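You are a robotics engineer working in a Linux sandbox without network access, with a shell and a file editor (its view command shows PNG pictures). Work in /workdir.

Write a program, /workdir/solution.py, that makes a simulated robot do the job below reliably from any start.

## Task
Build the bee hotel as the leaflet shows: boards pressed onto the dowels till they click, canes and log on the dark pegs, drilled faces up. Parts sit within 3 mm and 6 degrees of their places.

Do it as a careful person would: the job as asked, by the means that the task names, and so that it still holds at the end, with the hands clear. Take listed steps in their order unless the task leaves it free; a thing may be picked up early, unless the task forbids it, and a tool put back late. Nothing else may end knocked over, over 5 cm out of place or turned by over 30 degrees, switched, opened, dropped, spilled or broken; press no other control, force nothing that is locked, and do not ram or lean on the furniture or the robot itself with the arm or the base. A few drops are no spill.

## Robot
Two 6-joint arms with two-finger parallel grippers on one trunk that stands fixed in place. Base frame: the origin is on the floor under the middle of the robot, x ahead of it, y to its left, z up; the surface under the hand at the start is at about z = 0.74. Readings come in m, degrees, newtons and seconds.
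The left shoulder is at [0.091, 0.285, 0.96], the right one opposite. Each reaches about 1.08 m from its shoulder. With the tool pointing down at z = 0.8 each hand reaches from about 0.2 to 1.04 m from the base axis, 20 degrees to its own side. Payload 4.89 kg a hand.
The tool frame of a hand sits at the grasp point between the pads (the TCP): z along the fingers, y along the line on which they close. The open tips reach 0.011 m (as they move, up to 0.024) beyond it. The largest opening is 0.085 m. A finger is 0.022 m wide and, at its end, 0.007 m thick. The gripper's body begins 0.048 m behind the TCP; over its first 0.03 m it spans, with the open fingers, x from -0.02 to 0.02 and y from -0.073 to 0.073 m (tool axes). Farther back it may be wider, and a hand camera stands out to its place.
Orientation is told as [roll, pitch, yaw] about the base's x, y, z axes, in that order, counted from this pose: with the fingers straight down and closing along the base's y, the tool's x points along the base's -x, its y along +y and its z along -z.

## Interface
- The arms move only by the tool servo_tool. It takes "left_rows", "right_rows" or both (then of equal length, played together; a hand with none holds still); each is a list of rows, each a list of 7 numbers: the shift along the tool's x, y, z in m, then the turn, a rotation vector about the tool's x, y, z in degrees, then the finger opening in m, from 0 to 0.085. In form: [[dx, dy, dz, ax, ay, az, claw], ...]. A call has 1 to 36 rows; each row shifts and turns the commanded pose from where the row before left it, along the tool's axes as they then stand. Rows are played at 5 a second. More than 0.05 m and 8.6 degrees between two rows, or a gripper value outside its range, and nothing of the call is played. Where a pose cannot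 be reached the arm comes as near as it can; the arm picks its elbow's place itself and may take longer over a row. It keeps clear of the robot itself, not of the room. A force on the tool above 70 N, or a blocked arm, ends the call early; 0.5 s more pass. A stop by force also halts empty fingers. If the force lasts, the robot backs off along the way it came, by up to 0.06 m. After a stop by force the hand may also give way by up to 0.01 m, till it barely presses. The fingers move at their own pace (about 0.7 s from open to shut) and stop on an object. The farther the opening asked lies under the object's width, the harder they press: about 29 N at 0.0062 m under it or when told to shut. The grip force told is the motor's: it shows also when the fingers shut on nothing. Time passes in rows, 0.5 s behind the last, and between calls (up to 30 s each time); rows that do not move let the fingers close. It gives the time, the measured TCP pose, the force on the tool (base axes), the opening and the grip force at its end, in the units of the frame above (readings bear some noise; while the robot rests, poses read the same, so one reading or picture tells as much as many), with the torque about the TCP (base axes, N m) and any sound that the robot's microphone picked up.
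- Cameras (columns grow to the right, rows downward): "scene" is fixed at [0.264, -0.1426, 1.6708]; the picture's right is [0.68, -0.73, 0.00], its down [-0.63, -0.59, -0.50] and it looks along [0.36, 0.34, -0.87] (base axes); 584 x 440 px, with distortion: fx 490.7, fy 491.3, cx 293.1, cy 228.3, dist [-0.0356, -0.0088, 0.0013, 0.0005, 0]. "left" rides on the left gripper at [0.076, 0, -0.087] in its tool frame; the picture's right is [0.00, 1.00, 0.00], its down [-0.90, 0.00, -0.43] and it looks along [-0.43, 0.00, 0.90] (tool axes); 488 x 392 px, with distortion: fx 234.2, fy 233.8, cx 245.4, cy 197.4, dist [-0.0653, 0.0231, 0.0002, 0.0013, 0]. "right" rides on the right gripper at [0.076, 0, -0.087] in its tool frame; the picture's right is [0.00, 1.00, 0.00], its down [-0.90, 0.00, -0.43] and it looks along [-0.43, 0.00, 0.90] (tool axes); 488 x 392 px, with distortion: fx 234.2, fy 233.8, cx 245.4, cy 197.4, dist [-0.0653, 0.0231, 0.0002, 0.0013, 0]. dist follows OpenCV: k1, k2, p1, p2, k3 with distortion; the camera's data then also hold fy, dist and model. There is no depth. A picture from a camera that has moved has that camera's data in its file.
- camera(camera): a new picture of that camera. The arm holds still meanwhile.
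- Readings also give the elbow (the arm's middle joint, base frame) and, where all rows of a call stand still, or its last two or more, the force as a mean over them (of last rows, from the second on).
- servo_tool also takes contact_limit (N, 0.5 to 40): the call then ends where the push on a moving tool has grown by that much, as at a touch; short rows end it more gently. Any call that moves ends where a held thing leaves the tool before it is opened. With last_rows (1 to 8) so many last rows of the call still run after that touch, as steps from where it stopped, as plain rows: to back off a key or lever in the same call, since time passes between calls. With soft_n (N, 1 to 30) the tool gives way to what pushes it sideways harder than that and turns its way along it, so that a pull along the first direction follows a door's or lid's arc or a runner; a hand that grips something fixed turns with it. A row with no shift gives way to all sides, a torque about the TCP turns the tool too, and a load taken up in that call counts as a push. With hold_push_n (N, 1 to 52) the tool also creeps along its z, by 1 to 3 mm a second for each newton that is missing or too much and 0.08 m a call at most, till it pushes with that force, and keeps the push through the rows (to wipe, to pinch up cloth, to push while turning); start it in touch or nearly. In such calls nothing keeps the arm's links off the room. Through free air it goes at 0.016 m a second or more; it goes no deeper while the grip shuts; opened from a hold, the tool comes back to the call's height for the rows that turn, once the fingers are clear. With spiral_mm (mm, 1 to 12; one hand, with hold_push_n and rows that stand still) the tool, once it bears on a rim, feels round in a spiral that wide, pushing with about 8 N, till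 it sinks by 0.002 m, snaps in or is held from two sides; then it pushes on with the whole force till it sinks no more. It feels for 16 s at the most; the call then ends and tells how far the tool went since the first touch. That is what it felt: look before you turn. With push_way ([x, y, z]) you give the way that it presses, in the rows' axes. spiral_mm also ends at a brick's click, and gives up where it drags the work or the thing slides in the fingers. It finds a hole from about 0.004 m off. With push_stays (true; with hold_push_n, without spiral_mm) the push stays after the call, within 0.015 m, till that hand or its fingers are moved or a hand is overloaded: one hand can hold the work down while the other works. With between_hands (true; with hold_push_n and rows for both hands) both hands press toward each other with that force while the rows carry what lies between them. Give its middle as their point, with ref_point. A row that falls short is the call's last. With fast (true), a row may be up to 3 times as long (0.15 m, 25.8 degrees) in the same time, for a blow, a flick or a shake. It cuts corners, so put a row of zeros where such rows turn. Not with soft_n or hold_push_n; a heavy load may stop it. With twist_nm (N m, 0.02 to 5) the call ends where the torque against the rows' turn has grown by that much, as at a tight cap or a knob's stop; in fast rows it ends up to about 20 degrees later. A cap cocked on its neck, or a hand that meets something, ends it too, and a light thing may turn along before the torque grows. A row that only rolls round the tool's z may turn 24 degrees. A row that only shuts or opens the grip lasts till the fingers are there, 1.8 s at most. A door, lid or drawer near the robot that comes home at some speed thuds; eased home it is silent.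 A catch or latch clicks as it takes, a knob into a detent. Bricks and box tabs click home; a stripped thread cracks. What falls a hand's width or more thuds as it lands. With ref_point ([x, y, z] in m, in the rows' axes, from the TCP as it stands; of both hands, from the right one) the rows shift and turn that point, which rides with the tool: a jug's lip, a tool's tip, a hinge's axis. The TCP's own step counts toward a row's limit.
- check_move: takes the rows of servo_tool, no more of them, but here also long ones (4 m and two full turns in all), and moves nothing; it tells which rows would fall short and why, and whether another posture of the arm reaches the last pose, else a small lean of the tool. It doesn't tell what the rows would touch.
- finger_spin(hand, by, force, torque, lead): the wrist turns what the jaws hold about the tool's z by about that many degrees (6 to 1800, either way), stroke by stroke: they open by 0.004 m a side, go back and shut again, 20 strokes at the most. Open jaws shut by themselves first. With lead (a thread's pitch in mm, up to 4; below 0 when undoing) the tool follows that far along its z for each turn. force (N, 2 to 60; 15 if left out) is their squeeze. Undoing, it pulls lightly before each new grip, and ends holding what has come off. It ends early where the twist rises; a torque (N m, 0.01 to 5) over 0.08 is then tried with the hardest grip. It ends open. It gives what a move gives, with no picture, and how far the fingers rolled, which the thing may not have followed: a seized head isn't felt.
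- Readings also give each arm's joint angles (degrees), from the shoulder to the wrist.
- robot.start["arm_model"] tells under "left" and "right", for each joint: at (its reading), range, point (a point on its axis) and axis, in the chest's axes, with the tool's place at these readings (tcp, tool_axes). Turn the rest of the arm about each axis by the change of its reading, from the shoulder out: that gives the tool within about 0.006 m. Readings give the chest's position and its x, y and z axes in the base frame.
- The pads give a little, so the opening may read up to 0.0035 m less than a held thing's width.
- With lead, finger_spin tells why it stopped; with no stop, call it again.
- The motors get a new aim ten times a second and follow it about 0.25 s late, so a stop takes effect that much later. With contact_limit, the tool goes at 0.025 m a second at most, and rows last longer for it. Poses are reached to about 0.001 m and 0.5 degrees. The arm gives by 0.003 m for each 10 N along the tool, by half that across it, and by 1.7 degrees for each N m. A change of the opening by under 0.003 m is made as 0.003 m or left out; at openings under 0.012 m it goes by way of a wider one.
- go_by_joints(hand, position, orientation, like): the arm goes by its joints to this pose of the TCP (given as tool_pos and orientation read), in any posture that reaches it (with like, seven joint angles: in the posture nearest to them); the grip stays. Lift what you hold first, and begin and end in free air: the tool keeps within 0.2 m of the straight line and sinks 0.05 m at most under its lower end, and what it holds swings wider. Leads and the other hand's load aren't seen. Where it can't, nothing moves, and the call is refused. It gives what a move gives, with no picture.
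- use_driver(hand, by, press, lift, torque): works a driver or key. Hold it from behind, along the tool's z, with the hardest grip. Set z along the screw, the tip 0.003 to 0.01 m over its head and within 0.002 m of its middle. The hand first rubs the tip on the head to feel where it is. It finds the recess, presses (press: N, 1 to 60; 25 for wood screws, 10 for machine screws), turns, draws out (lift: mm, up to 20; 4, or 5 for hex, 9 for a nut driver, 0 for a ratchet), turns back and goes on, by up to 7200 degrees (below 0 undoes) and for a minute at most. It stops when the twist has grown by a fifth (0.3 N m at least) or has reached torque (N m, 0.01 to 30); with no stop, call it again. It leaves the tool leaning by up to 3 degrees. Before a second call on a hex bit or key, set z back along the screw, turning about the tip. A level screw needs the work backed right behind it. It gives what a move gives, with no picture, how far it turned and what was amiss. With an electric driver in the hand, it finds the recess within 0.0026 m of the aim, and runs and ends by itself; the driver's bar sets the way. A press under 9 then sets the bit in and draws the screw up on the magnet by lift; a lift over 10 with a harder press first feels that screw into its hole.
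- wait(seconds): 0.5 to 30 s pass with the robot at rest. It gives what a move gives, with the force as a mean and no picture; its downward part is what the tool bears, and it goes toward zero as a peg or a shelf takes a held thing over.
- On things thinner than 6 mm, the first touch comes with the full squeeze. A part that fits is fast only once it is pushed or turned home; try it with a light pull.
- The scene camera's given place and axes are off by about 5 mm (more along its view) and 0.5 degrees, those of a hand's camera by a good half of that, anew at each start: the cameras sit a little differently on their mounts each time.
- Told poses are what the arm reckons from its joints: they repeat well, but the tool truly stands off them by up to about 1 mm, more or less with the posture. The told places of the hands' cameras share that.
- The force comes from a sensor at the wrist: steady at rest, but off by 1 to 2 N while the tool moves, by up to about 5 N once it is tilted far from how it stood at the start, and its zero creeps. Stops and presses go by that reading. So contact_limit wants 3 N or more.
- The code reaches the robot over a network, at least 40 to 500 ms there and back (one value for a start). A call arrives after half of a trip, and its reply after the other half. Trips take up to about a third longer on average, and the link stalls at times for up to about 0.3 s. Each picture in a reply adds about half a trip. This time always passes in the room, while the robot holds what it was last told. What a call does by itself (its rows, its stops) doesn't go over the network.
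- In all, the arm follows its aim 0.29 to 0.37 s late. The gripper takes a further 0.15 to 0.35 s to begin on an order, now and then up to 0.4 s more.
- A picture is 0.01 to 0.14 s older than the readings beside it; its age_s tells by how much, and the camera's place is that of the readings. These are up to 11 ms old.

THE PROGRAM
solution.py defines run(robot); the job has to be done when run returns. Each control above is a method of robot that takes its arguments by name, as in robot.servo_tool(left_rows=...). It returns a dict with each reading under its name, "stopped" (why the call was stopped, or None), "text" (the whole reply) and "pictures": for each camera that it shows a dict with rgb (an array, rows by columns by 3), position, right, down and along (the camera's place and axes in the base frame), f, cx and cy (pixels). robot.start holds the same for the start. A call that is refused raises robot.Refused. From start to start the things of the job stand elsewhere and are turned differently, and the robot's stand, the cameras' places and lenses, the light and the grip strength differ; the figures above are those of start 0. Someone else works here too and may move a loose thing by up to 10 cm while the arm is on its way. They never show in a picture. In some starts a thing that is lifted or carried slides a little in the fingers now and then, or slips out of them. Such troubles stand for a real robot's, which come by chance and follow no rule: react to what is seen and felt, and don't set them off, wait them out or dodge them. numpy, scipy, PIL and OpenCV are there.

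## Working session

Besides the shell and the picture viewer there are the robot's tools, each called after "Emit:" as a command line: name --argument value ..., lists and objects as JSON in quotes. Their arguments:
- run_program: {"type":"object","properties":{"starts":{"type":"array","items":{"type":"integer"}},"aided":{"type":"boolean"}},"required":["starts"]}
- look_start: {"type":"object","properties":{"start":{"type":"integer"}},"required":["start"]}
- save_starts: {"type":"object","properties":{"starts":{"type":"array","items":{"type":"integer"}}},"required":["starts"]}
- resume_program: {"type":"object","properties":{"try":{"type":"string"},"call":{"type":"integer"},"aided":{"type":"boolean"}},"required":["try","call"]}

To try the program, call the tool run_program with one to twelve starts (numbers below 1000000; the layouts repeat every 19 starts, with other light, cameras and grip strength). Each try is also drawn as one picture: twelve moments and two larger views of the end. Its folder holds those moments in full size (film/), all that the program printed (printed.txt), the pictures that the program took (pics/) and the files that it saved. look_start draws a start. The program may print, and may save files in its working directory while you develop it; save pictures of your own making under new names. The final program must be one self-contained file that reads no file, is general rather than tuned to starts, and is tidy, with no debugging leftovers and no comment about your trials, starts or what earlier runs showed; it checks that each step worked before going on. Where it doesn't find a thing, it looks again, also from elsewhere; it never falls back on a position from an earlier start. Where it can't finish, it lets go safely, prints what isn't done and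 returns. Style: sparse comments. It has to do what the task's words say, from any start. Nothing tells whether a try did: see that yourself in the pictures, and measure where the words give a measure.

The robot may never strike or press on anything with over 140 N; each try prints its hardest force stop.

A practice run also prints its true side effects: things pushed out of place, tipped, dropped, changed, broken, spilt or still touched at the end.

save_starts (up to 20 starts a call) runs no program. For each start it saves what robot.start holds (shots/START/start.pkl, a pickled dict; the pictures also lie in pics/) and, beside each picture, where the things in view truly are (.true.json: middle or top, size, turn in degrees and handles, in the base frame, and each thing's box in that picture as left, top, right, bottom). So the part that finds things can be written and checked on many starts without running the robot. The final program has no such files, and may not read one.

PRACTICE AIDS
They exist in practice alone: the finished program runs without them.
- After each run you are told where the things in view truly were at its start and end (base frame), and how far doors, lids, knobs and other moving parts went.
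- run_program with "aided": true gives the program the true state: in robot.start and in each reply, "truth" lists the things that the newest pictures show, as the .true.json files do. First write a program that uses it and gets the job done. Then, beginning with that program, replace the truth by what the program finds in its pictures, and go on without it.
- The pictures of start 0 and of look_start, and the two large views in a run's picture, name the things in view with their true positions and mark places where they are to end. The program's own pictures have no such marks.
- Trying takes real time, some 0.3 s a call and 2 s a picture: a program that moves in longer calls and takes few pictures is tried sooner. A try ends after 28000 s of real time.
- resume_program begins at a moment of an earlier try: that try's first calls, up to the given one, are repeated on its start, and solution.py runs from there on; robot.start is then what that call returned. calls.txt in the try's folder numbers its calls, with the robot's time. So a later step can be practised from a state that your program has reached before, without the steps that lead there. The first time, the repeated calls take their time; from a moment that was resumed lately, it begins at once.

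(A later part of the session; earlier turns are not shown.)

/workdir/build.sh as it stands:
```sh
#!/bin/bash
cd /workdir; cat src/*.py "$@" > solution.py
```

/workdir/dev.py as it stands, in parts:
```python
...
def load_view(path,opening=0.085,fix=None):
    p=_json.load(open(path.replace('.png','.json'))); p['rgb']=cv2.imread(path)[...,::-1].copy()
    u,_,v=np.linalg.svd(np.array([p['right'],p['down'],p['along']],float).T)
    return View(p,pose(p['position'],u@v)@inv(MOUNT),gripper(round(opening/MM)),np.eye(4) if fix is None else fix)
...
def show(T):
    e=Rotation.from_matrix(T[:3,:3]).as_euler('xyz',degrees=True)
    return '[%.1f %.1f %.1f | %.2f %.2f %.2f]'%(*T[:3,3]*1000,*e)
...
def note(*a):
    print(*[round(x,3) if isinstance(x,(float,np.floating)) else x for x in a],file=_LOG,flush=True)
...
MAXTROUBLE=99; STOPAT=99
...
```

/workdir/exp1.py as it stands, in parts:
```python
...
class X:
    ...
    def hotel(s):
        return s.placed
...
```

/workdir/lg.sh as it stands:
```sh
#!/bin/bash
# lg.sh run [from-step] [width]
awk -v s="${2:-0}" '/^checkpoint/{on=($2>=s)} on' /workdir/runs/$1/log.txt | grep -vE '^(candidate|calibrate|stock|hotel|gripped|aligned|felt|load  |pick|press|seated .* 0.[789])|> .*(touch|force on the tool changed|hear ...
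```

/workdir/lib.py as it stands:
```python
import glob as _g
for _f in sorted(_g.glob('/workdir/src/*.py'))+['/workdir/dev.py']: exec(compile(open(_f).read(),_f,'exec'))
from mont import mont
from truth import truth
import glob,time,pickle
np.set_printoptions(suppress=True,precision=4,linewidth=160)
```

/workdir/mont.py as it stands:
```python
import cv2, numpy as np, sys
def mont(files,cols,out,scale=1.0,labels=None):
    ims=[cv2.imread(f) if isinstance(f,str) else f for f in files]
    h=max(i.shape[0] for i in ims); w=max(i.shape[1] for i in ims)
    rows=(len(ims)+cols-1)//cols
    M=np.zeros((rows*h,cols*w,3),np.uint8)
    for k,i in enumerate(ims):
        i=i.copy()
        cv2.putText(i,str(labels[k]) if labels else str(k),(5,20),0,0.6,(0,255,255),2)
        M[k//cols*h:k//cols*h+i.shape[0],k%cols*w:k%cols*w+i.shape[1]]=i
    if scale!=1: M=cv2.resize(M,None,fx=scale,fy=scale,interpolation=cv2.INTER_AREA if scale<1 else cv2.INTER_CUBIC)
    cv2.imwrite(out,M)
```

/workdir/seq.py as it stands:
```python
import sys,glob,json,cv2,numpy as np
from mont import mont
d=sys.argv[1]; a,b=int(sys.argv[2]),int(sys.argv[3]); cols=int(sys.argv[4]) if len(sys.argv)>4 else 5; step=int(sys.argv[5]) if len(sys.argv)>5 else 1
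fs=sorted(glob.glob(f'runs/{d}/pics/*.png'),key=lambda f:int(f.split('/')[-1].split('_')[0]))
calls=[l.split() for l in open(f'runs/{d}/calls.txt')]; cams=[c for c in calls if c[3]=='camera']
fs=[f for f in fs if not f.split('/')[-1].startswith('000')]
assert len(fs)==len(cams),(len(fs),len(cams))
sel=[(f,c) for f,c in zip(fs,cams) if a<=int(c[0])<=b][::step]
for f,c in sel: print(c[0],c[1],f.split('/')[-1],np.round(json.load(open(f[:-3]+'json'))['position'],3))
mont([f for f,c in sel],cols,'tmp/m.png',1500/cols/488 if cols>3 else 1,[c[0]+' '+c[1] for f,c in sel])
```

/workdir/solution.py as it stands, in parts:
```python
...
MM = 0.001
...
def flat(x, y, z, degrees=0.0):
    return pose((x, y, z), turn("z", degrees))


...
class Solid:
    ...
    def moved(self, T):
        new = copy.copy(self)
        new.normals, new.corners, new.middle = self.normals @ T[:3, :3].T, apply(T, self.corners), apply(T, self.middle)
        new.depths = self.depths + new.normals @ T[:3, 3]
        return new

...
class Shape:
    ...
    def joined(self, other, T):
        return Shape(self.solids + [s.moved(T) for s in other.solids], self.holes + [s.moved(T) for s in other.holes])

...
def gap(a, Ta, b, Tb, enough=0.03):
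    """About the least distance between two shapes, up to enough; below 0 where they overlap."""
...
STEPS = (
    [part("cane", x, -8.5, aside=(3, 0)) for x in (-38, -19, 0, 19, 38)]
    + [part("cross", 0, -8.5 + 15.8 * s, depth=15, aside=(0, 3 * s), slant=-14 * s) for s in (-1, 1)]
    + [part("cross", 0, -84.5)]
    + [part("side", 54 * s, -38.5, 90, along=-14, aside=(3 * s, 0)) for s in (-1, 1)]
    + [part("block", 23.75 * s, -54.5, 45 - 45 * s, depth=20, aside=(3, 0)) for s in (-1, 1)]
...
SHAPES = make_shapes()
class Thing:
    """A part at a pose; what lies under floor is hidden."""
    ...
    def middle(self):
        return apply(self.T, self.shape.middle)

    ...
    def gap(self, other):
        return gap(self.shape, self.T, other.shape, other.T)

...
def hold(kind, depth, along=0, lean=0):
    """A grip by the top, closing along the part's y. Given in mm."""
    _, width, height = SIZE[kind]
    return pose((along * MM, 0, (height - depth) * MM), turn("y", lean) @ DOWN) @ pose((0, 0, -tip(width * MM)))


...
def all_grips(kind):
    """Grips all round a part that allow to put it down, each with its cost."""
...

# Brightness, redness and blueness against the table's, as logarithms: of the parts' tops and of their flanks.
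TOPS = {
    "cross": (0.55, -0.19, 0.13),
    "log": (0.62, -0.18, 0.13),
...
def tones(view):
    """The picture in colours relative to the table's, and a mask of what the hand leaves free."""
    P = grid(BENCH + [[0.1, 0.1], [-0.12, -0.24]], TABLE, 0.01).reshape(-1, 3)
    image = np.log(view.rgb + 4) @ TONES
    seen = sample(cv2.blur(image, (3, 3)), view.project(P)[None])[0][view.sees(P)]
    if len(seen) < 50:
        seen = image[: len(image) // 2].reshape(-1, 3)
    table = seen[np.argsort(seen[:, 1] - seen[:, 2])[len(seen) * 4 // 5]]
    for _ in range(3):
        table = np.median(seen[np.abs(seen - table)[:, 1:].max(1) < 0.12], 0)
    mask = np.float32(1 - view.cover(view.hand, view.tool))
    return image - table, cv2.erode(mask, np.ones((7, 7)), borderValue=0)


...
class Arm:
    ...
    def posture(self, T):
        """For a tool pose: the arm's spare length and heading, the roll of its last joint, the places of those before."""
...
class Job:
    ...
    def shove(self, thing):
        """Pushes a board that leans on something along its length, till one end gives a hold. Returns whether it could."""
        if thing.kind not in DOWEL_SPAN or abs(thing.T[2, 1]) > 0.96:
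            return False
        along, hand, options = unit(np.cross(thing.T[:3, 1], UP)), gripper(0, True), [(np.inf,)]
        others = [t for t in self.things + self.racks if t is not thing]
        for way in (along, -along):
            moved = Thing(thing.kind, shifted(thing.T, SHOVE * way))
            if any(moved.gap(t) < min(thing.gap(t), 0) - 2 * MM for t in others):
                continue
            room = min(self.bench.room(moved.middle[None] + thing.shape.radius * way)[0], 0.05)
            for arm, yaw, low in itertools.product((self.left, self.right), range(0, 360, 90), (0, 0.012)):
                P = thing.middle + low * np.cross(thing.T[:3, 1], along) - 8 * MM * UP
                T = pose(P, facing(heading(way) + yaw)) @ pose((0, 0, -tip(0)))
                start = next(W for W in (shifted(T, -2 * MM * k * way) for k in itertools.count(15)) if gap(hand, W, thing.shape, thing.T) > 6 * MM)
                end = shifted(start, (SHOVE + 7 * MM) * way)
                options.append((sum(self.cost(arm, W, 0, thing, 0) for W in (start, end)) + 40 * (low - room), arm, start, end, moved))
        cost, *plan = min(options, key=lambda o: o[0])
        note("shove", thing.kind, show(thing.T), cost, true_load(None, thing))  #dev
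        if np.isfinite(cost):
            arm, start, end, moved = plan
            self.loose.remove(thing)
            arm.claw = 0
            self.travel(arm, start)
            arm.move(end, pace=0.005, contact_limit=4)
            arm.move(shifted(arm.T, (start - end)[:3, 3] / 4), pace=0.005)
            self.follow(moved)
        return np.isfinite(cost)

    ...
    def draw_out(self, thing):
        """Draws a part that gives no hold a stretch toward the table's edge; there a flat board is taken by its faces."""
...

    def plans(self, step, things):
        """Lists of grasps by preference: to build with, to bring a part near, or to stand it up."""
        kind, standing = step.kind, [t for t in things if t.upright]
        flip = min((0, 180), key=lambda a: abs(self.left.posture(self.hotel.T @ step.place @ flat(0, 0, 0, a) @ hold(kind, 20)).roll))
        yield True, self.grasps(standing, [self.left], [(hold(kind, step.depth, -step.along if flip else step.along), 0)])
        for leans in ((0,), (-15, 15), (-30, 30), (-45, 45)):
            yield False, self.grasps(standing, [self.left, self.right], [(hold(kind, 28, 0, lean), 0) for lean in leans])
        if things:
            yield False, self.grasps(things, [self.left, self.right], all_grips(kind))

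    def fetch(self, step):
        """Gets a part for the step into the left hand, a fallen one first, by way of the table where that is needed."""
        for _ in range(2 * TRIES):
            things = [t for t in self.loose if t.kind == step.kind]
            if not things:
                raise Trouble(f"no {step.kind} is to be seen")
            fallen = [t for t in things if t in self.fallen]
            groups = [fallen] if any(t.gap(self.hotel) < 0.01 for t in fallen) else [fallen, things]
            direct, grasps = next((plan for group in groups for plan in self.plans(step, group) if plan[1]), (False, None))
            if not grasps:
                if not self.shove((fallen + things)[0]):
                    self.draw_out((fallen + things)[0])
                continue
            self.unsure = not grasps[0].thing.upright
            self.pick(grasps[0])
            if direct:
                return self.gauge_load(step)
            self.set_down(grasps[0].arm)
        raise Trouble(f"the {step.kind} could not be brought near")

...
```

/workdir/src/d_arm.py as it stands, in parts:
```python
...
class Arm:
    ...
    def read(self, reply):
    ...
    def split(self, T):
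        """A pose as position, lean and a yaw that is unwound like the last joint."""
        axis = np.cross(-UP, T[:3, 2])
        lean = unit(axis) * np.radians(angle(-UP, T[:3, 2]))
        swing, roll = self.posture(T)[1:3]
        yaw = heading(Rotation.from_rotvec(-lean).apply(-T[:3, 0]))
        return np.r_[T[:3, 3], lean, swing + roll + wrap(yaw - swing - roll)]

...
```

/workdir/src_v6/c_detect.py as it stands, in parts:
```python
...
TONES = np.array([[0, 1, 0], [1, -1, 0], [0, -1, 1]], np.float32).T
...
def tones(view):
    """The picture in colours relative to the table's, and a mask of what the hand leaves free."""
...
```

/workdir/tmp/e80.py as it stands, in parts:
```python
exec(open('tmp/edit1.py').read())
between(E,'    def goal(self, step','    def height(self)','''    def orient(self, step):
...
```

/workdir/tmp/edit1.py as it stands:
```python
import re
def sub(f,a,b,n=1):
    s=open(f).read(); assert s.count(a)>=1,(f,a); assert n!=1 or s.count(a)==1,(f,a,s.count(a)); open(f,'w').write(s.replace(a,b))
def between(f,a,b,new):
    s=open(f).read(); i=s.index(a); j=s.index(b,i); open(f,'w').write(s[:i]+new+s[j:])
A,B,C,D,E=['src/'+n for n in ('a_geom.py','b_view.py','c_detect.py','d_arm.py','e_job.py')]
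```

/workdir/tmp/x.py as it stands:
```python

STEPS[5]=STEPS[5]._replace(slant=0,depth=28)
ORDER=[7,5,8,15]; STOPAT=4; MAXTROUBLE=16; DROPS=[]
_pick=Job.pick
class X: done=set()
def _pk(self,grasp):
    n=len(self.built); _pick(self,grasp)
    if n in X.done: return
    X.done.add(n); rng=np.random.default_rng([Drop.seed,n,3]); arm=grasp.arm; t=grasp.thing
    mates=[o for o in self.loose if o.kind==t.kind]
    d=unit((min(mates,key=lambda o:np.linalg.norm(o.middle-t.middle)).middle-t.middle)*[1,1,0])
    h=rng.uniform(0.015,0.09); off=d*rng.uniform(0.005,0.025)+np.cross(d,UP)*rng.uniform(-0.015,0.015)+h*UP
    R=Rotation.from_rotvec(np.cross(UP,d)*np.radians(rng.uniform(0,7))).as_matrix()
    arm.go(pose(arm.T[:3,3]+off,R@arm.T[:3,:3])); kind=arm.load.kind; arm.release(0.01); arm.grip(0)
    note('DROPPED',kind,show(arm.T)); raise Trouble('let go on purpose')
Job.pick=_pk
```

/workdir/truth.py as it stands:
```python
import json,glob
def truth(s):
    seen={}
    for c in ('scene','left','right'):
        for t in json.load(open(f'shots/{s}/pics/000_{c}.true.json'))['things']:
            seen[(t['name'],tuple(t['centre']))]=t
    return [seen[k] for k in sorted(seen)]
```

```bash
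cd /workdir && for s in 77 78 81 82 84; do echo "== $s"; ./lg.sh 043_start$s 0 130 | grep -v "^weight\|^stray\|^seated\|^grasp.*\] 12 [01]\." ; done | head -190
```

```text
== 77
checkpoint 0 call 44 cross cpu 49
DROPPED cross [625.5 444.1 910.7 | 179.60 0.20 -88.50]
TROUBLE let go on purpose
examine cross [603.0 466.1 779.5 | -119.28 -0.08 88.23] 0.935 [1.3 0. ] tilt 119.283 tint 0.957 True true [-0.   0.6 -0.3] tilt 11
grasp left cross [564.6 467.3 776.4 | -29.28 -0.08 88.23] 70 33.984
set_down [824.7 452.5 746.0 | 90.00 0.00 60.00] [855.0 435.0 762.4 | 0.00 0.21 -120.00]
load anew [-0.49 -0.35 0.06 | -0.28 -0.09 0.09] 0.897 0.892 [-0.50 -0.28 0.06 | -0.12 -0.07 0.10] true [-0.3 -0.2 -0.3] tilt 89
examine cross [825.1 452.6 746.0 | 90.00 -0.00 60.01] 0.98 [ 0.58 -0.  ] tilt 90.0 tint 0.948 True true [ 0.2 -0.   0.5] tilt 90
grasp left cross [860.0 442.9 761.7 | -0.00 -30.00 -119.99] 70 21.514
set_down [935.0 420.0 787.5 | -180.00 90.00 0.00] [900.0 435.5 796.8 | 0.00 59.80 90.00]
load anew [0.34 0.26 0.16 | 0.03 0.17 -0.18] 0.768 0.761 [0.36 0.26 0.13 | 0.02 0.09 -0.16] true [-0.3  0.2  0.3] tilt 91
examine cross [934.3 419.8 787.5 | 179.94 90.00 0.00] 0.844 [ 0.   -0.41] tilt 90.0 tint 0.752 True true [-0.5 -0.2  0.3] tilt 90
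grasp left cross [883.0 419.8 826.9 | -0.00 -30.00 0.06] 12 3.957
set_down [900.0 495.0 740.0 | 0.00 0.00 -80.00] [906.8 456.6 790.2 | 0.00 60.10 -80.00]
load anew [0.14 0.07 -0.15 | 0.13 0.03 0.05] 0.989 0.986 [0.15 -0.03 -0.13 | 0.04 0.03 0.04] true [-0.3 -0.3  0.5] tilt 1
examine cross [900.3 495.3 740.0 | 0.00 0.00 -80.08] 0.843 [ 0.01 -2.01] tilt 0.0 tint 0.885 True true [ 0.4  0.6 -0. ] tilt 0
load anew [0.07 -0.01 -1.60 | -0.00 0.36 0.13] 0.725 0.728 [0.16 -0.04 -0.81 | -0.01 0.09 0.05] true [ 0.2 -0.7  0.3] tilt 0
checkpoint 1 call 217 cross cpu 107
      > 537.7 left ['heard: thud']
DROPPED cross [725.6 428.7 933.8 | -174.80 -0.10 -88.40]
TROUBLE let go on purpose
examine cross [827.8 428.3 746.0 | -90.00 -0.00 90.88] 0.828 [-0.37  0.  ] tilt 90.0 tint 0.933 True true [-0.8  0.  -0.2] tilt 90
load anew [0.02 0.01 -1.32 | 0.18 0.44 -0.06] 0.959 0.951 [-0.03 0.03 -0.79 | 0.16 0.34 -0.02] true [ 0.  -0.5 -0.6] tilt 0
checkpoint 2 call 288 side cpu 146
DROPPED side [725.5 87.3 871.7 | 176.60 0.20 -168.80]
TROUBLE let go on purpose
examine side [722.7 94.2 765.9 | -0.00 -0.00 -175.95] 0.882 [-1.99  0.01] tilt 0.0 tint 0.893 True true [-0.3  0.2  0.1] tilt 0
load anew [-0.50 -0.08 0.21 | -0.07 0.01 -0.05] 0.942 0.925 [-0.48 -0.04 0.21 | -0.03 0.02 -0.03] true [-0.2 -0.2  0.5] tilt 0
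checkpoint 3 call 357 roof cpu 162
DROPPED roof [788.3 597.5 942.1 | 176.00 0.00 -127.80]
TROUBLE let go on purpose
examine roof [742.3 580.5 774.2 | -106.48 0.13 52.27] 0.932 [-0.28  0.    0.    0.87] tilt 106.48 tint 0.061 True true [ 0.6  0.1 
find_hotel [0.79, 0.25, 0.24, 0.28, 0.27, 0.79]
examine roof [742.1 580.3 774.2 | -106.46 0.17 52.27] 0.924 [ 0.    0.86 -0.29  0.  ] tilt 106.456 tint 0.21 True true [ 0.8  0.2 
load anew [-0.38 0.26 -0.66 | 0.12 0.28 -0.10] 0.987 0.986 [-0.36 0.19 -0.63 | 0.08 0.26 -0.07] true [-0.3 -0.3  0.3] tilt 0
checkpoint 4 call 464 cane cpu 230
== 78
checkpoint 0 call 44 cross cpu 49
DROPPED cross [710.5 363.9 919.2 | 174.40 0.00 -97.40]
TROUBLE let go on purpose
examine cross [692.8 367.8 785.5 | 125.44 -0.03 -97.58] 0.919 [0.29 0.01] tilt 125.44 tint 0.95 True true [-0.4  0.1  0.6] tilt 12
grasp left cross [655.3 372.8 778.3 | -35.44 0.03 82.42] 70 33.326
set_down [667.5 228.2 746.0 | 90.00 -0.00 140.00] [690.1 254.9 762.0 | 0.00 0.07 -40.00]
load anew [-0.50 1.09 -0.14 | 0.25 0.08 -0.51] 0.971 0.968 [-0.47 0.97 -0.12 | 0.06 0.05 -0.36] true [ 0.1 -0.1  0. ] tilt 91
examine cross [667.1 228.4 746.0 | 90.00 0.00 139.66] 0.99 [ 0.52 -0.23] tilt 90.0 tint 0.955 True true [-0.3 -0.   0.1] tilt 90
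grasp left cross [670.1 271.8 761.7 | 0.00 -30.00 -40.34] 70 19.619
set_down [725.0 240.0 787.5 | -180.00 90.00 0.00] [690.0 255.6 813.6 | 0.00 59.80 90.00]
load anew [-0.02 -0.52 0.09 | 0.04 0.12 -0.32] 0.873 0.861 [0.04 -0.50 0.05 | 0.04 0.03 -0.31] true [ 0.5 -0.7 -0.1] tilt 90
examine cross [724.9 239.6 787.5 | -179.89 90.00 0.00] 0.85 [-0.   -0.35] tilt 90.0 tint 0.767 True true [-0.5 -0.3 -0.1] tilt 90
grasp left cross [673.5 239.7 826.9 | -0.00 -30.00 -0.11] 12 3.916
set_down [690.0 255.0 740.0 | 0.00 0.00 100.00] [683.2 293.5 791.2 | -0.00 60.30 100.00]
load anew [-1.88 0.05 -0.27 | -0.06 1.74 -0.03] 0.811 0.891 [0.84 0.07 -0.02 | -0.04 -0.01 -0.02] true [-0.1  0.6 -0.2] tilt 0
examine cross [689.5 254.5 740.0 | 0.00 0.00 99.85] 0.859 [ 0.01 -1.94] tilt 0.0 tint 0.824 True true [ 0.6  0.4 -0. ] tilt 0
load anew [0.20 -0.10 -0.46 | -0.27 0.17 -0.05] 0.834 0.781 [0.22 -0.06 -0.33 | -0.17 0.10 -0.01] true [ 0.9  0.6 -0.2] tilt 1
checkpoint 1 call 207 cross cpu 72
DROPPED cross [776.4 376.8 914.0 | 175.20 0.20 -97.70]
TROUBLE let go on purpose
examine cross [765.3 378.5 772.2 | 90.00 -0.00 -97.58] 0.932 [-0.32 -0.  ] tilt 90.0 tint 0.95 True true [ 0.2 -0.2  0.5] tilt 90
grasp left cross [735.7 421.8 781.8 | -0.00 30.00 82.42] 70 20.61
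set_down [672.1 243.0 787.5 | -20.00 90.00 0.00] [701.5 264.6 827.0 | 0.00 -60.00 -70.00]
load anew [0.30 0.20 0.25 | 0.07 -0.35 0.26] 0.866 0.861 [0.27 0.14 0.21 | -0.13 -0.26 0.20] true [1.  0.1 0.7] tilt 89
examine cross [671.8 243.8 787.5 | -19.28 90.00 0.00] 0.869 [ 0.52 -0.04] tilt 90.0 tint 0.651 True true [-0.5  0.5  0.3] tilt 90
grasp left cross [739.8 267.6 812.4 | 0.00 30.00 19.28] 12 4.082
set_down [690.0 270.0 740.0 | 0.00 0.00 -60.00] [677.1 292.3 811.7 | 0.00 -59.90 -60.00]
load anew [-0.45 0.05 0.94 | 0.01 -0.45 -0.06] 0.914 0.907 [-0.62 0.04 0.58 | 0.01 0.07 -0.06] true [-0.4 -0.4  0.1] tilt 0
examine cross [691.2 270.0 740.0 | 0.00 0.00 -60.12] 0.775 [ 0.01 -1.9 ] tilt 0.0 tint 0.829 True true [-0.1 -0.2 -0. ] tilt 0
load anew [0.13 -0.01 -0.43 | -0.06 -0.02 -0.05] 0.84 0.828 [0.19 -0.01 0.05 | -0.02 -0.03 -0.03] true [ 0.5  0.3 -0.3] tilt 0
checkpoint 2 call 339 side cpu 109
DROPPED side [751.3 22.3 882.3 | 172.80 0.10 178.70]
TROUBLE let go on purpose
examine side [761.9 30.2 766.4 | 0.00 -0.00 8.21] 0.908 [ 0.01 -1.92] tilt 0.0 tint 0.854 True true [ 0.1 -0.2 -0.4] tilt 0
load anew [0.03 -0.13 0.79 | -0.16 -0.05 -0.03] 0.981 0.96 [0.03 -0.06 0.63 | -0.09 -0.05 -0.01] true [ 0.4 -0.1 -0.4] tilt 0
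checkpoint 3 call 409 roof cpu 126
      > 922.5 left ['heard: thud']
      > 924.4 left ['heard: thud']
DROPPED roof [624.0 531.1 974.2 | 178.00 0.10 -88.50]
TROUBLE let go on purpose
find_hotel [0.78, 0.36, 0.34, 0.36, 0.28, 0.79]
load anew [0.35 -0.19 -5.91 | -0.06 0.33 -0.17] 0.821 0.635 [0.99 -0.20 -1.20 | -0.15 -0.55 0.01] true [ 0.5  0.  -6.9] tilt 0
checkpoint 4 call 503 cane cpu 188
== 81
checkpoint 0 call 44 cross cpu 48
DROPPED cross [702.2 436.3 914.7 | -175.20 0.10 110.20]
TROUBLE let go on purpose
examine cross [677.1 430.9 787.2 | 127.22 0.13 -69.44] 0.957 [0.64 0.01] tilt 127.217 tint 0.959 True true [ 0.1 -0.   0.1] tilt 1
grasp left cross [640.8 417.3 780.4 | 37.22 0.13 -69.44] 70 33.759
set_down [892.5 206.8 746.0 | 90.00 -0.00 -40.00] [870.5 179.6 764.3 | 0.00 0.20 -40.00]
load anew [0.17 -0.13 -0.08 | -0.30 -0.06 0.25] 0.949 0.955 [0.13 0.00 -0.05 | -0.11 -0.02 0.24] true [ 1.  -0.1  0.4] tilt 89
examine cross [891.3 208.4 746.0 | 90.00 0.00 -40.16] 0.994 [ 0.56 -0.38] tilt 90.0 tint 0.947 True true [ 0.6 -0.   0.3] tilt 90
grasp left cross [868.8 181.7 757.1 | 0.00 0.00 -40.16] 70 28.974
set_down [892.5 206.8 746.0 | 90.00 -0.00 -40.00] [870.0 180.0 757.4 | 0.00 0.00 -40.00]
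load anew [-0.29 -0.15 -0.10 | 0.06 0.03 0.16] 0.97 0.972 [-0.28 -0.18 -0.08 | 0.01 0.01 0.16] true [-0.7  0.4  0.3] tilt 90
examine cross [892.1 207.9 746.0 | 90.00 0.00 -39.91] 0.992 [ 0.56 -0.33] tilt 90.0 tint 0.945 True true [-0.5 -0.   0.5] tilt 90
grasp left cross [862.7 186.9 761.7 | 0.00 -30.00 -39.91] 70 21.464
TROUBLE the left hand met something on its way down
examine cross [892.0 208.0 746.0 | -90.00 -0.00 140.11] 0.995 [ 0.57 -0.4 ] tilt 90.0 tint 0.948 True true [0.4 0.  0.5] tilt 90
grasp left cross [869.6 181.2 757.1 | 0.00 0.00 -39.89] 70 28.972
set_down [892.5 206.8 746.0 | -90.00 0.00 140.00] [869.9 180.1 757.1 | -0.00 0.10 -40.00]
load anew [0.16 0.36 -0.14 | 0.31 -0.15 0.39] 0.925 0.922 [0.15 0.27 -0.09 | 0.13 -0.10 0.31] true [0.1 0.6 0.7] tilt 90
examine cross [892.2 206.4 746.0 | -90.00 -0.00 140.12] 0.992 [ 0.56 -0.35] tilt 90.0 tint 0.947 True true [-0.5  0.   0.3] tilt 9
grasp left cross [862.9 185.4 761.7 | 0.00 -30.00 -39.88] 70 24.2
set_down [902.9 168.0 787.5 | -20.00 -90.00 0.00] [864.5 164.9 796.1 | -0.00 60.00 -110.00]
load anew [-0.47 0.24 -0.19 | -0.07 -0.04 -0.02] 0.96 0.951 [-0.46 0.24 -0.12 | -0.04 -0.00 -0.03] true [-0.4  0.3 -0. ] tilt 90
examine cross [903.4 169.6 787.5 | -20.30 -90.00 0.00] 0.892 [-0.  -0.4] tilt 90.0 tint 0.678 True true [ 0.5 -0.5 -0.6] tilt 90
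grasp left cross [855.3 187.4 826.9 | 0.00 -30.00 -20.30] 12 3.992
set_down [885.0 405.0 740.0 | 0.00 0.00 100.00] [878.3 443.2 790.9 | 0.00 60.00 100.00]
load anew [-0.81 0.26 -0.66 | -0.10 0.32 -0.04] 0.88 0.916 [-0.51 0.17 -0.35 | -0.11 0.18 -0.05] true [-0.4  0.   0.1] tilt 0
examine cross [886.4 405.0 740.0 | -0.00 0.00 99.99] 0.848 [-1.88  0.01] tilt 0.0 tint 0.823 True true [-0.1 -0.6 -0. ] tilt 0
load anew [0.83 -0.21 -3.96 | -0.16 -1.49 0.05] 0.726 0.669 [-0.02 -0.07 -0.95 | -0.15 -0.06 -0.02] true [0.1 0.5 0.4] tilt 0
checkpoint 1 call 299 cross cpu 105
DROPPED cross [753.1 457.4 864.8 | -179.00 -0.00 110.20]
TROUBLE let go on purpose
examine cross [752.5 457.5 765.8 | 0.00 -0.00 -70.16] 0.867 [ 0.01 -1.88] tilt 0.0 tint 0.862 True true [0.6 0.3 0.2] tilt 0
load anew [0.22 -0.07 -1.25 | -0.10 -0.02 -0.23] 0.817 0.797 [0.11 -0.00 -0.65 | -0.09 -0.09 -0.07] true [ 0.7 -0.2  0.7] tilt 0
checkpoint 2 call 376 side cpu 124
DROPPED side [689.3 113.1 873.7 | 178.10 -0.10 -168.30]
TROUBLE let go on purpose
examine side [703.8 139.4 776.6 | -116.42 0.09 11.86] 0.891 [1.13 0.  ] tilt 116.423 tint 0.984 True true [-0.3  0.   0. ] tilt 11
shove side [703.8 139.4 776.6 | -116.42 0.09 11.86] 0.262 true [-0.3  0.   0. ] tilt 116
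examine side [676.0 138.2 774.2 | -114.09 -0.17 11.34] 0.87 [1. 0.] tilt 114.09 tint 0.984 True true [ 0.3 -0.2  0.3] tilt 114
shove side [676.0 138.2 774.2 | -114.09 -0.17 11.34] -0.464 true [ 0.3 -0.2  0.3] tilt 114
examine side [648.7 136.8 772.2 | -112.30 -0.11 11.43] 0.936 [0.94 0.  ] tilt 112.3 tint 0.911 True true [-0.4  0.1 -0.5] tilt 112
grasp left side [599.1 166.6 775.0 | -23.02 -13.97 17.24] 70 33.091
set_down [817.5 191.8 746.0 | -90.00 0.00 -140.00] [872.5 192.2 763.2 | 0.00 -15.00 -140.00]
load anew [0.61 -0.06 0.68 | -0.34 -0.61 -0.18] 0.97 0.968 [0.32 0.11 0.38 | -0.11 -0.26 -0.05] true [ 0.3 -0.   1. ] tilt 90
examine side [817.1 190.5 746.0 | -90.00 -0.00 -139.45] 0.981 [ 0.57 -0.01] tilt 90.0 tint 0.963 True true [0.5 0.  0.8] tilt 90
grasp left side [833.0 158.0 761.7 | -0.00 30.00 -139.45] 70 21.067
set_down [887.9 153.0 792.0 | -160.00 90.00 0.00] [849.6 150.2 800.5 | 0.00 -59.80 70.00]
load anew [-0.05 0.13 0.18 | -0.10 -0.15 -0.02] 0.989 0.989 [-0.08 0.14 0.15 | -0.09 -0.12 -0.01] true [0.  0.2 0.3] tilt 90
examine side [889.7 153.4 792.0 | -159.80 90.00 0.00] 0.934 [-0.  -0.4] tilt 90.0 tint 0.891 True true [ 0.   0.4 -0.3] tilt 90
grasp left side [841.5 171.1 834.4 | -0.00 -30.00 -20.20] 12 4.041
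set_down [885.0 405.0 740.0 | 0.00 0.00 100.00] [877.5 447.3 790.5 | 0.00 60.10 100.00]
load anew [-0.43 0.24 -0.30 | 0.06 -0.12 -0.03] 0.99 0.988 [-0.43 0.11 -0.30 | -0.03 -0.11 -0.03] true [-0.6  0.3 -0.4] tilt 0
examine side [885.4 405.8 740.0 | 0.00 0.00 99.96] 0.919 [ 0.01 -1.87] tilt 0.0 tint 0.898 True true [-0.7  0.5 -0. ] tilt 0
load anew [-0.14 -0.10 0.37 | -0.24 0.00 -0.11] 0.965 0.967 [-0.06 -0.04 0.05 | -0.17 0.05 -0.07] true [-0.5 -0.5 -0.2] tilt 0
checkpoint 3 call 576 roof cpu 163
      > 1346.5 left ['heard: thud']
DROPPED roof [652.3 659.6 968.7 | 179.30 0.10 -92.10]
TROUBLE let go on purpose
examine roof [654.6 666.4 786.6 | 114.27 0.02 -92.09] 0.98 [ 0.   -0.39  0.41 -0.25] tilt 114.266 tint 0.793 True true [ 0.1 -0.  
load anew [-0.61 0.51 -0.39 | 0.27 0.18 -0.09] 0.903 0.903 [-0.57 0.36 -0.35 | 0.20 0.16 -0.07] true [-0.4 -0.3 -0. ] tilt 0
checkpoint 4 call 648 cane cpu 182
== 82
checkpoint 0 call 44 cross cpu 46
DROPPED cross [670.5 414.3 871.5 | 176.70 0.00 -81.60]
TROUBLE let go on purpose
examine cross [667.2 413.0 766.0 | -0.00 -0.00 98.24] 0.883 [ 0.01 -1.93] tilt 0.0 tint 0.887 True true [0.  0.2 0. ] tilt 0
load anew [-0.40 0.00 -0.83 | -0.07 -0.05 -0.13] 0.86 0.832 [-0.45 0.03 -0.51 | -0.06 0.09 -0.08] true [-0.2 -0.4  0.4] tilt 0
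checkpoint 1 call 121 cross cpu 62
DROPPED cross [757.9 423.3 913.2 | -173.60 -0.10 -81.60]
TROUBLE let go on purpose
examine cross [783.4 428.5 777.6 | -117.07 0.44 -80.14] 0.763 [0.   2.39] tilt 117.066 tint 0.855 True true [ 0.8 -0.7 -1.7] tilt 
load anew [-0.51 -0.02 -1.04 | -0.19 -0.01 -0.06] 0.891 0.837 [-0.56 -0.01 -0.68 | -0.15 0.14 -0.05] true [-0.6  0.4 -0. ] tilt 0
checkpoint 2 call 197 side cpu 94
DROPPED side [727.3 52.9 860.6 | 179.30 0.30 179.50]
TROUBLE let go on purpose
examine side [747.1 72.3 779.3 | 119.02 -0.06 179.47] 0.894 [0.   1.53] tilt 119.021 tint 0.968 True true [ 0.4 -0.7 -0.7] tilt 11
grasp left side [747.5 110.7 776.3 | -29.02 0.06 -0.53] 70 33.099
set_down [764.7 177.5 746.0 | 90.00 0.00 120.00] [795.0 195.1 763.3 | 0.00 -0.02 -60.00]
load anew [-0.03 -0.03 0.22 | -0.02 -0.09 0.31] 0.953 0.952 [-0.04 -0.05 0.19 | -0.04 -0.08 0.30] true [-0.3 -0.7 -0.2] tilt 90
examine side [764.6 178.1 746.0 | 90.00 -0.00 119.76] 0.989 [ 0.65 -0.15] tilt 90.0 tint 0.959 True true [-0.4 -0.  -0.2] tilt 90
grasp left side [799.5 187.6 761.7 | -0.00 30.00 -60.24] 70 19.495
set_down [830.0 195.0 792.0 | -180.00 90.00 0.00] [795.0 179.1 801.2 | 0.00 -59.80 90.00]
load anew [0.14 0.14 0.28 | 0.07 -0.06 0.07] 0.985 0.979 [0.13 0.08 0.23 | -0.04 -0.06 0.07] true [ 0.7 -0.1  0.7] tilt 90
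examine side [831.1 195.9 792.0 | -179.87 90.00 0.00] 0.901 [ 0.   -0.36] tilt 90.0 tint 0.907 True true [0.  1.  0.1] tilt 90
grasp left side [779.8 196.0 834.4 | -0.00 -30.00 -0.13] 12 3.999
set_down [765.0 195.0 740.0 | 0.00 0.00 80.00] [772.4 236.8 791.2 | 0.00 60.40 80.00]
load anew [0.05 0.15 0.30 | -0.05 -0.10 0.13] 0.977 0.962 [0.02 0.03 0.26 | -0.12 -0.09 0.09] true [-1.4  0.7  0.7] tilt 0
examine side [765.0 196.4 740.0 | 0.00 0.00 79.88] 0.969 [ 0.01 -1.93] tilt 0.0 tint 0.894 True true [-0.4 -0.1 -0. ] tilt 0
load anew [-0.74 0.36 0.66 | 0.09 0.64 0.08] 0.843 0.801 [-0.50 0.12 0.24 | -0.05 0.17 -0.02] true [-1.1 -0.8 -0.2] tilt 0
checkpoint 3 call 361 roof cpu 120
DROPPED roof [660.1 555.7 907.6 | 178.00 -0.00 -92.10]
TROUBLE let go on purpose
examine roof [631.7 540.9 774.3 | -106.02 -1.13 84.25] 0.961 [-0.31  1.11 -0.33  0.  ] tilt 106.015 tint 0.293 True true [-1.   0.
examine roof [631.8 540.9 774.3 | 106.02 1.07 -95.71] 0.961 [ 0.   -0.16  0.19 -0.26] tilt 106.021 tint 0.501 True true [ 0.9 -0.5
load anew [-0.27 -0.34 -0.69 | -0.40 0.16 -0.08] 0.858 0.89 [-0.42 -0.17 -0.54 | -0.24 0.22 -0.08] true [-0.2 -1.2 -0.3] tilt 0
checkpoint 4 call 450 cane cpu 152
== 84
checkpoint 0 call 108 cross cpu 61
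DROPPED cross [699.8 443.3 876.8 | 174.00 0.10 -77.10]
TROUBLE let go on purpose
examine cross [712.5 446.6 771.6 | 90.00 0.00 -76.55] 0.989 [ 0.   -0.37] tilt 90.0 tint 0.969 True true [-0.4  0.4 -0.6] tilt 90
grasp left cross [688.1 398.3 779.4 | -0.00 45.00 -76.55] 70 19.94
set_down [608.9 394.5 787.5 | 80.00 90.00 0.00] [606.7 358.5 829.4 | -0.00 -44.90 10.00]
load anew [3.02 0.72 0.08 | -0.24 -0.11 -1.76] 0.966 0.55 [-0.29 0.46 0.03 | 0.05 -0.09 0.01] true [ 3.  -0.2 -0.1] tilt 90
examine cross [610.2 395.0 787.5 | 80.40 90.00 0.00] 0.896 [ 0.87 -0.32] tilt 90.0 tint 0.896 True true [-0.5 -0.1  0.5] tilt 90
grasp right cross [618.8 344.4 826.9 | -0.00 -30.00 99.60] 12 4.454
set_down [630.0 60.0 740.0 | 0.00 0.00 140.00] [600.0 85.2 791.0 | 0.00 60.00 140.00]
load anew [1.26 -0.00 -0.41 | -0.54 0.12 0.16] 0.987 0.773 [0.29 0.21 -0.71 | -0.27 0.02 0.04] true [ 1.1  0.1 -0.2] tilt 0
```

```bash
cd /workdir && export OMP_NUM_THREADS=1 OPENBLAS_NUM_THREADS=1 && python3 seq.py 043_start77 366 400 4 | awk '{printf "%s ",$1}'; grep -n "stray\|examine" runs/043_start77/log.txt | tail -22 | cut -c1-150
```

```text
374 377 380 383 386 389 392 396 399 173:stray side [722.7 94.2 836.1 | 179.76 0.10 4.05] 0.871 true [0.4 0.1 0.1] tilt 0
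174:examine side [722.7 94.2 765.9 | -0.00 -0.00 -175.95] 0.882 [-1.99  0.01] tilt 0.0 tint 0.893 True true [-0.3  0.2  0.1] tilt 0
175:stray side [722.6 93.9 766.1 | 0.26 -0.09 -175.94] 0.868 true [-0.4  0.1 -0.1] tilt 0
176:stray side [722.6 93.9 766.1 | -0.27 0.11 4.06] 0.864 true [ 0.3 -0.1 -0.1] tilt 0
177:stray side [722.6 93.9 766.1 | 0.26 -0.09 -175.94] 0.864 true [-0.4  0.1 -0.1] tilt 0
178:stray side [702.0 127.5 759.7 | 76.55 -0.02 11.42] 0.522 true [14.  31.6 10.6] tilt 0
179:stray side [714.4 97.5 756.0 | 88.08 -2.83 4.87] 0.455 true [-1.3 25.5 15.4] tilt 0
180:stray side [719.9 100.8 744.8 | 6.77 1.92 3.59] 0.449 true [ 0.8 -0.3 21.7] tilt 0
208:stray roof [673.6 570.1 758.8 | -89.32 -16.15 -37.84] 0.864 true [ 0.6 -0.5  0.7] tilt 106
209:examine roof [742.3 580.5 774.2 | -106.48 0.13 52.27] 0.932 [-0.28  0.    0.    0.87] tilt 106.48 tint 0.061 True true [ 0.6  0.1 -0.3] tilt 106
210:stray roof [666.2 639.1 745.5 | 73.86 -0.59 52.36] 0.863 true [0.7 0.5 0.6] tilt 106
211:stray roof [734.7 649.3 759.9 | -90.63 16.15 142.18] 0.854 true [-0.6 -0.5 -0.7] tilt 106
212:stray roof [734.7 649.3 759.9 | -90.63 16.15 142.18] 0.854 true [-0.6 -0.5 -0.7] tilt 106
213:stray roof [666.3 639.2 745.5 | 73.86 -0.51 52.36] 0.851 true [0.7 0.5 0.6] tilt 106
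214:stray roof [735.1 590.5 744.8 | -6.26 -8.62 49.74] 0.339 
215:stray roof [718.4 600.0 758.0 | -3.61 -8.31 54.31] 0.314 
230:stray roof [734.6 649.3 759.9 | -89.41 16.33 143.20] 0.883 true [ 0.1  0.4 -0.8] tilt 106
231:examine roof [742.1 580.3 774.2 | -106.46 0.17 52.27] 0.924 [ 0.    0.86 -0.29  0.  ] tilt 106.456 tint 0.21 True true [ 0.8  0.2 -0.4] tilt 106
232:stray roof [674.3 569.3 761.0 | 90.45 16.31 142.95] 0.882 true [ 0.3 -0.6  1. ] tilt 106
233:stray roof [734.6 649.4 759.9 | -89.42 16.35 143.20] 0.879 true [ 0.   0.3 -0.8] tilt 106
234:stray roof [742.8 580.5 774.5 | -106.32 0.49 52.92] 0.878 true [0.8 0.4 0.1] tilt 106
235:stray roof [666.1 638.2 746.3 | 73.69 0.58 53.03] 0.875 true [ 0.7 -0.3  0. ] tilt 106
```

View /workdir/tmp/m.png

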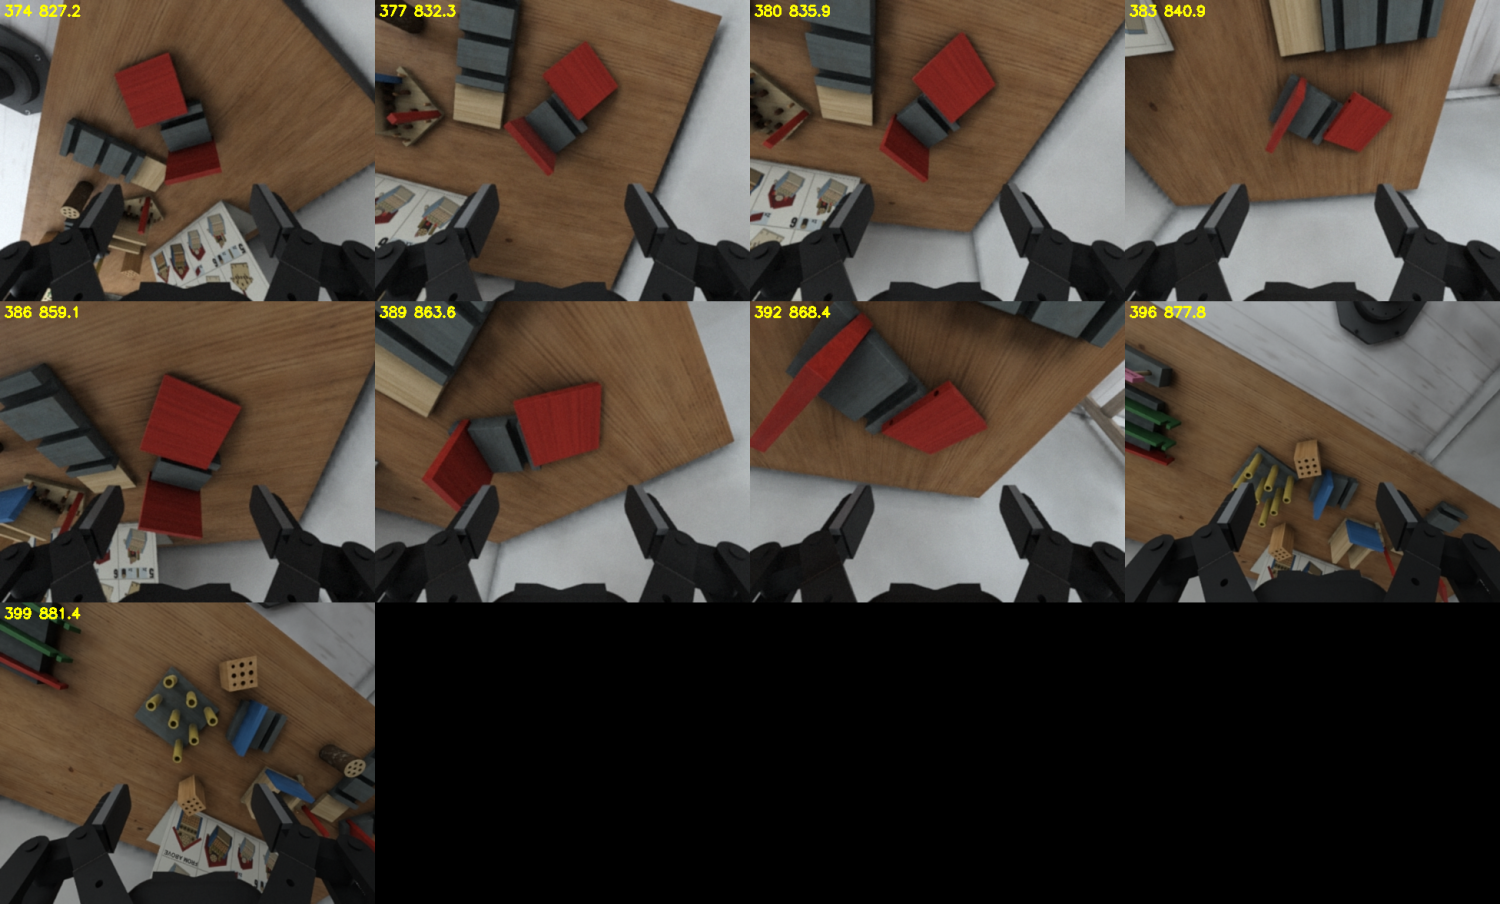

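```bash
cd /workdir && export OMP_NUM_THREADS=1 OPENBLAS_NUM_THREADS=1 && cat > t72.py <<'E'
exec(open('lib.py').read())
import sys,random
random.seed(0)
rows=[]
for d in sorted(glob.glob('runs/042_*')+glob.glob('runs/043_*')+glob.glob('runs/036_*')):
    fs=sorted([f for f in glob.glob(d+'/pics/*_left.png')+glob.glob(d+'/pics/*_right.png') if not f.split('/')[-1].startswith('000')],key=lambda f:int(f.split('/')[-1].split('_')[0]))
    out=[]
    for f in fs[:10:2]+fs[10::2 if '043' in d else 5]:
        v=load_view(f); im,_=tones(v); t=(np.log(v.rgb+4)@TONES-im)[0,0]; out.append(t)
    out=np.array(out); m=np.median(out,0); dev=np.abs(out-m)[:,1:].max(1)
    print(d[5:],np.round(m,2),'n',len(out),'off>0.1:',(dev>0.1).sum(),np.round(out[dev>0.1][:4],2).tolist())
E
python3 t72.py
```

```text
036_start1000 [ 4.52  0.31 -0.39] n 28 off>0.1: 0 []
036_start1001 [ 4.48  0.3  -0.37] n 27 off>0.1: 0 []
036_start1002 [ 4.43  0.32 -0.38] n 44 off>0.1: 0 []
036_start1003 [ 4.61  0.34 -0.39] n 34 off>0.1: 0 []
036_start1004 [ 4.43  0.28 -0.39] n 26 off>0.1: 0 []
036_start1005 [ 4.55  0.28 -0.35] n 27 off>0.1: 0 []
036_start1006 [ 4.49  0.31 -0.37] n 28 off>0.1: 0 []
036_start1007 [ 4.44  0.27 -0.36] n 30 off>0.1: 1 [[4.710000038146973, 0.11999999731779099, -0.6399999856948853]]
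036_start1008 [ 4.34  0.35 -0.42] n 25 off>0.1: 0 []
036_start1009 [ 4.4   0.28 -0.37] n 26 off>0.1: 0 []
036_start1010 [ 4.5   0.29 -0.37] n 32 off>0.1: 0 []
036_start1011 [ 4.45  0.32 -0.38] n 29 off>0.1: 0 []
042_start1012 [ 4.5   0.31 -0.37] n 28 off>0.1: 0 []
042_start1013 [ 4.46  0.3  -0.38] n 27 off>0.1: 0 []
042_start1014 [ 4.58  0.31 -0.37] n 40 off>0.1: 0 []
042_start1015 [ 4.48  0.31 -0.32] n 25 off>0.1: 0 []
042_start1016 [ 4.37  0.32 -0.39] n 26 off>0.1: 2 [[4.650000095367432, 0.20000000298023224, -0.6899999976158142], [4.489999771118164, 0.20999999344348907, -0.5199999809265137]]
042_start1017 [ 4.4   0.32 -0.4 ] n 25 off>0.1: 1 [[3.700000047683716, 0.6200000047683716, -0.14000000059604645]]
042_start1018 [ 4.36  0.32 -0.37] n 35 off>0.1: 0 []
042_start1019 [ 4.53  0.3  -0.38] n 33 off>0.1: 2 [[4.849999904632568, 0.14000000059604645, -0.6000000238418579], [4.46999979019165, 0.17000000178813934, -0.6299999952316284]]
042_start1020 [ 4.48  0.38 -0.4 ] n 28 off>0.1: 0 []
042_start1021 [ 4.31  0.34 -0.39] n 26 off>0.1: 0 []
042_start1022 [ 4.53  0.3  -0.4 ] n 64 off>0.1: 1 [[4.940000057220459, 0.15000000596046448, -0.6499999761581421]]
042_start1023 [ 4.45  0.35 -0.4 ] n 28 off>0.1: 0 []
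043_start77 [ 4.37  0.29 -0.35] n 49 off>0.1: 4 [[3.799999952316284, 0.8399999737739563, -0.2199999988079071], [3.569999933242798, 1.1699999570846558, -0.1599999964237213], [3.5999999046325684, 0.7900000214576721, -0.23999999463558197], [3.890000104904175, 0.6800000071525574, -0.25999999046325684]]
043_start78 [ 4.5   0.32 -0.37] n 51 off>0.1: 0 []
043_start79 [ 4.48  0.34 -0.38] n 53 off>0.1: 2 [[4.710000038146973, 0.25999999046325684, -0.27000001072883606], [4.800000190734863, 0.25, -0.27000001072883606]]
043_start80 [ 4.56  0.35 -0.39] n 40 off>0.1: 0 []
043_start81 [ 4.5   0.35 -0.38] n 63 off>0.1: 1 [[4.28000020980835, 0.5199999809265137, -0.3199999928474426]]
043_start82 [ 4.39  0.28 -0.37] n 45 off>0.1: 3 [[3.4200000762939453, 1.2000000476837158, -0.18000000715255737], [3.6500000953674316, 1.1100000143051147, -0.15000000596046448], [3.559999942779541, 1.0199999809265137, -0.15000000596046448]]
043_start83 [ 4.5   0.3  -0.36] n 40 off>0.1: 0 []
043_start84 [ 4.41  0.31 -0.38] n 56 off>0.1: 1 [[4.340000152587891, 0.20999999344348907, -0.5600000023841858]]
```

```bash
cd /workdir && export OMP_NUM_THREADS=1 OPENBLAS_NUM_THREADS=1 && cat > tmp/e81.py <<'E0'
exec(open('tmp/edit1.py').read())
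between(C,'    if len(seen) < 50:','    mask = np.float32(1 - view.cover','''    table = WOOD
    for _ in range(3):
        like = seen[np.abs(seen - table)[:, 1:].max(1) < 0.12]
        table = np.median(like, 0) if len(like) > 30 else table
''')
sub(C,'''
# Brightness, redness and blueness against the table's, as logarithms: of the parts' tops and of their flanks.
''','''
# Brightness, redness and blueness as logarithms: roughly the table's, and against it those of the parts' tops and flanks.
WOOD = np.float32([4.45, 0.31, -0.38])
''')
sub(E,'''            if any(moved.gap(t) < min(thing.gap(t), 0) - 2 * MM for t in others):
''','''            if moved.middle[0] < self.bench.front + 0.045 or any(moved.gap(t) < min(thing.gap(t), 0) - 2 * MM for t in others):
''')
between(E,'            groups = [fallen] if any','            self.unsure = not grasps[0]','''            direct, grasps = self.plan(step, fallen)
            if not grasps and any(map(self.shove, fallen)):
                continue
            if not grasps and all(t.gap(self.hotel) > 0.01 for t in fallen):
                direct, grasps = self.plan(step, things)
            if not grasps:
                self.draw_out((fallen + things)[0])
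                continue
''')
between(E,'    def plans(self','    def fetch(self','''    def plan(self, step, things):
        """Whether a part can be taken as it is to go in, and grasps: for that, else to bring it near, else to stand it up."""
        kind, standing = step.kind, [t for t in things if t.upright]
        flip = min((0, 180), key=lambda a: abs(self.left.posture(self.hotel.T @ step.place @ flat(0, 0, 0, a) @ hold(kind, 20)).roll))
        grasps = self.grasps(standing, [self.left], [(hold(kind, step.depth, -step.along if flip else step.along), 0)])
        if grasps or not things:
            return True, grasps
        for leans in ((0,), (-15, 15), (-30, 30), (-45, 45)):
            grasps = grasps or self.grasps(standing, [self.left, self.right], [(hold(kind, 28, 0, lean), 0) for lean in leans])
        return False, grasps or self.grasps(things, [self.left, self.right], all_grips(kind))

''')
E0
python3 tmp/e81.py && cp tmp/x.py tmp/x_rack.py && cat > tmp/r1.py <<'E'

STOPAT=8; MAXTROUBLE=8
_fs=Job.first_survey
def _f(self):
    bare=SHAPES['back']; sh=bare
    for s in STEPS[:6]: sh=sh.joined(SHAPES[s.kind],s.place)
    SHAPES['back']=sh; self.built=list(STEPS[:6])
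    self.racks+=[Thing('rack',flat(x,0.4385,0.748,-89)) for x in (0.66,0.72)]
    _fs(self); note([(t.kind,show(t.T)) for t in self.loose if t.kind=='cross'])
Job.first_survey=_f
E
./build.sh dev.py tmp/r1.py && python3 -m py_compile solution.py && sed -n 495,500p runs/042_start1018/calls.txt; sed -n 547,556p runs/042_start1018/calls.txt
```

```text
495 800.1 s servo_tool
496 801.2 s wait
497 801.3 s camera
498 821.4 s servo_tool
499 822.5 s wait
500 822.6 s camera
547 920.2 s camera
548 921.3 s servo_tool
549 923.6 s servo_tool
550 925.6 s servo_tool
551 927.3 s servo_tool
552 928.9 s servo_tool
553 930.6 s servo_tool
554 933.2 s servo_tool
555 934.3 s wait
556 934.4 s camera
```

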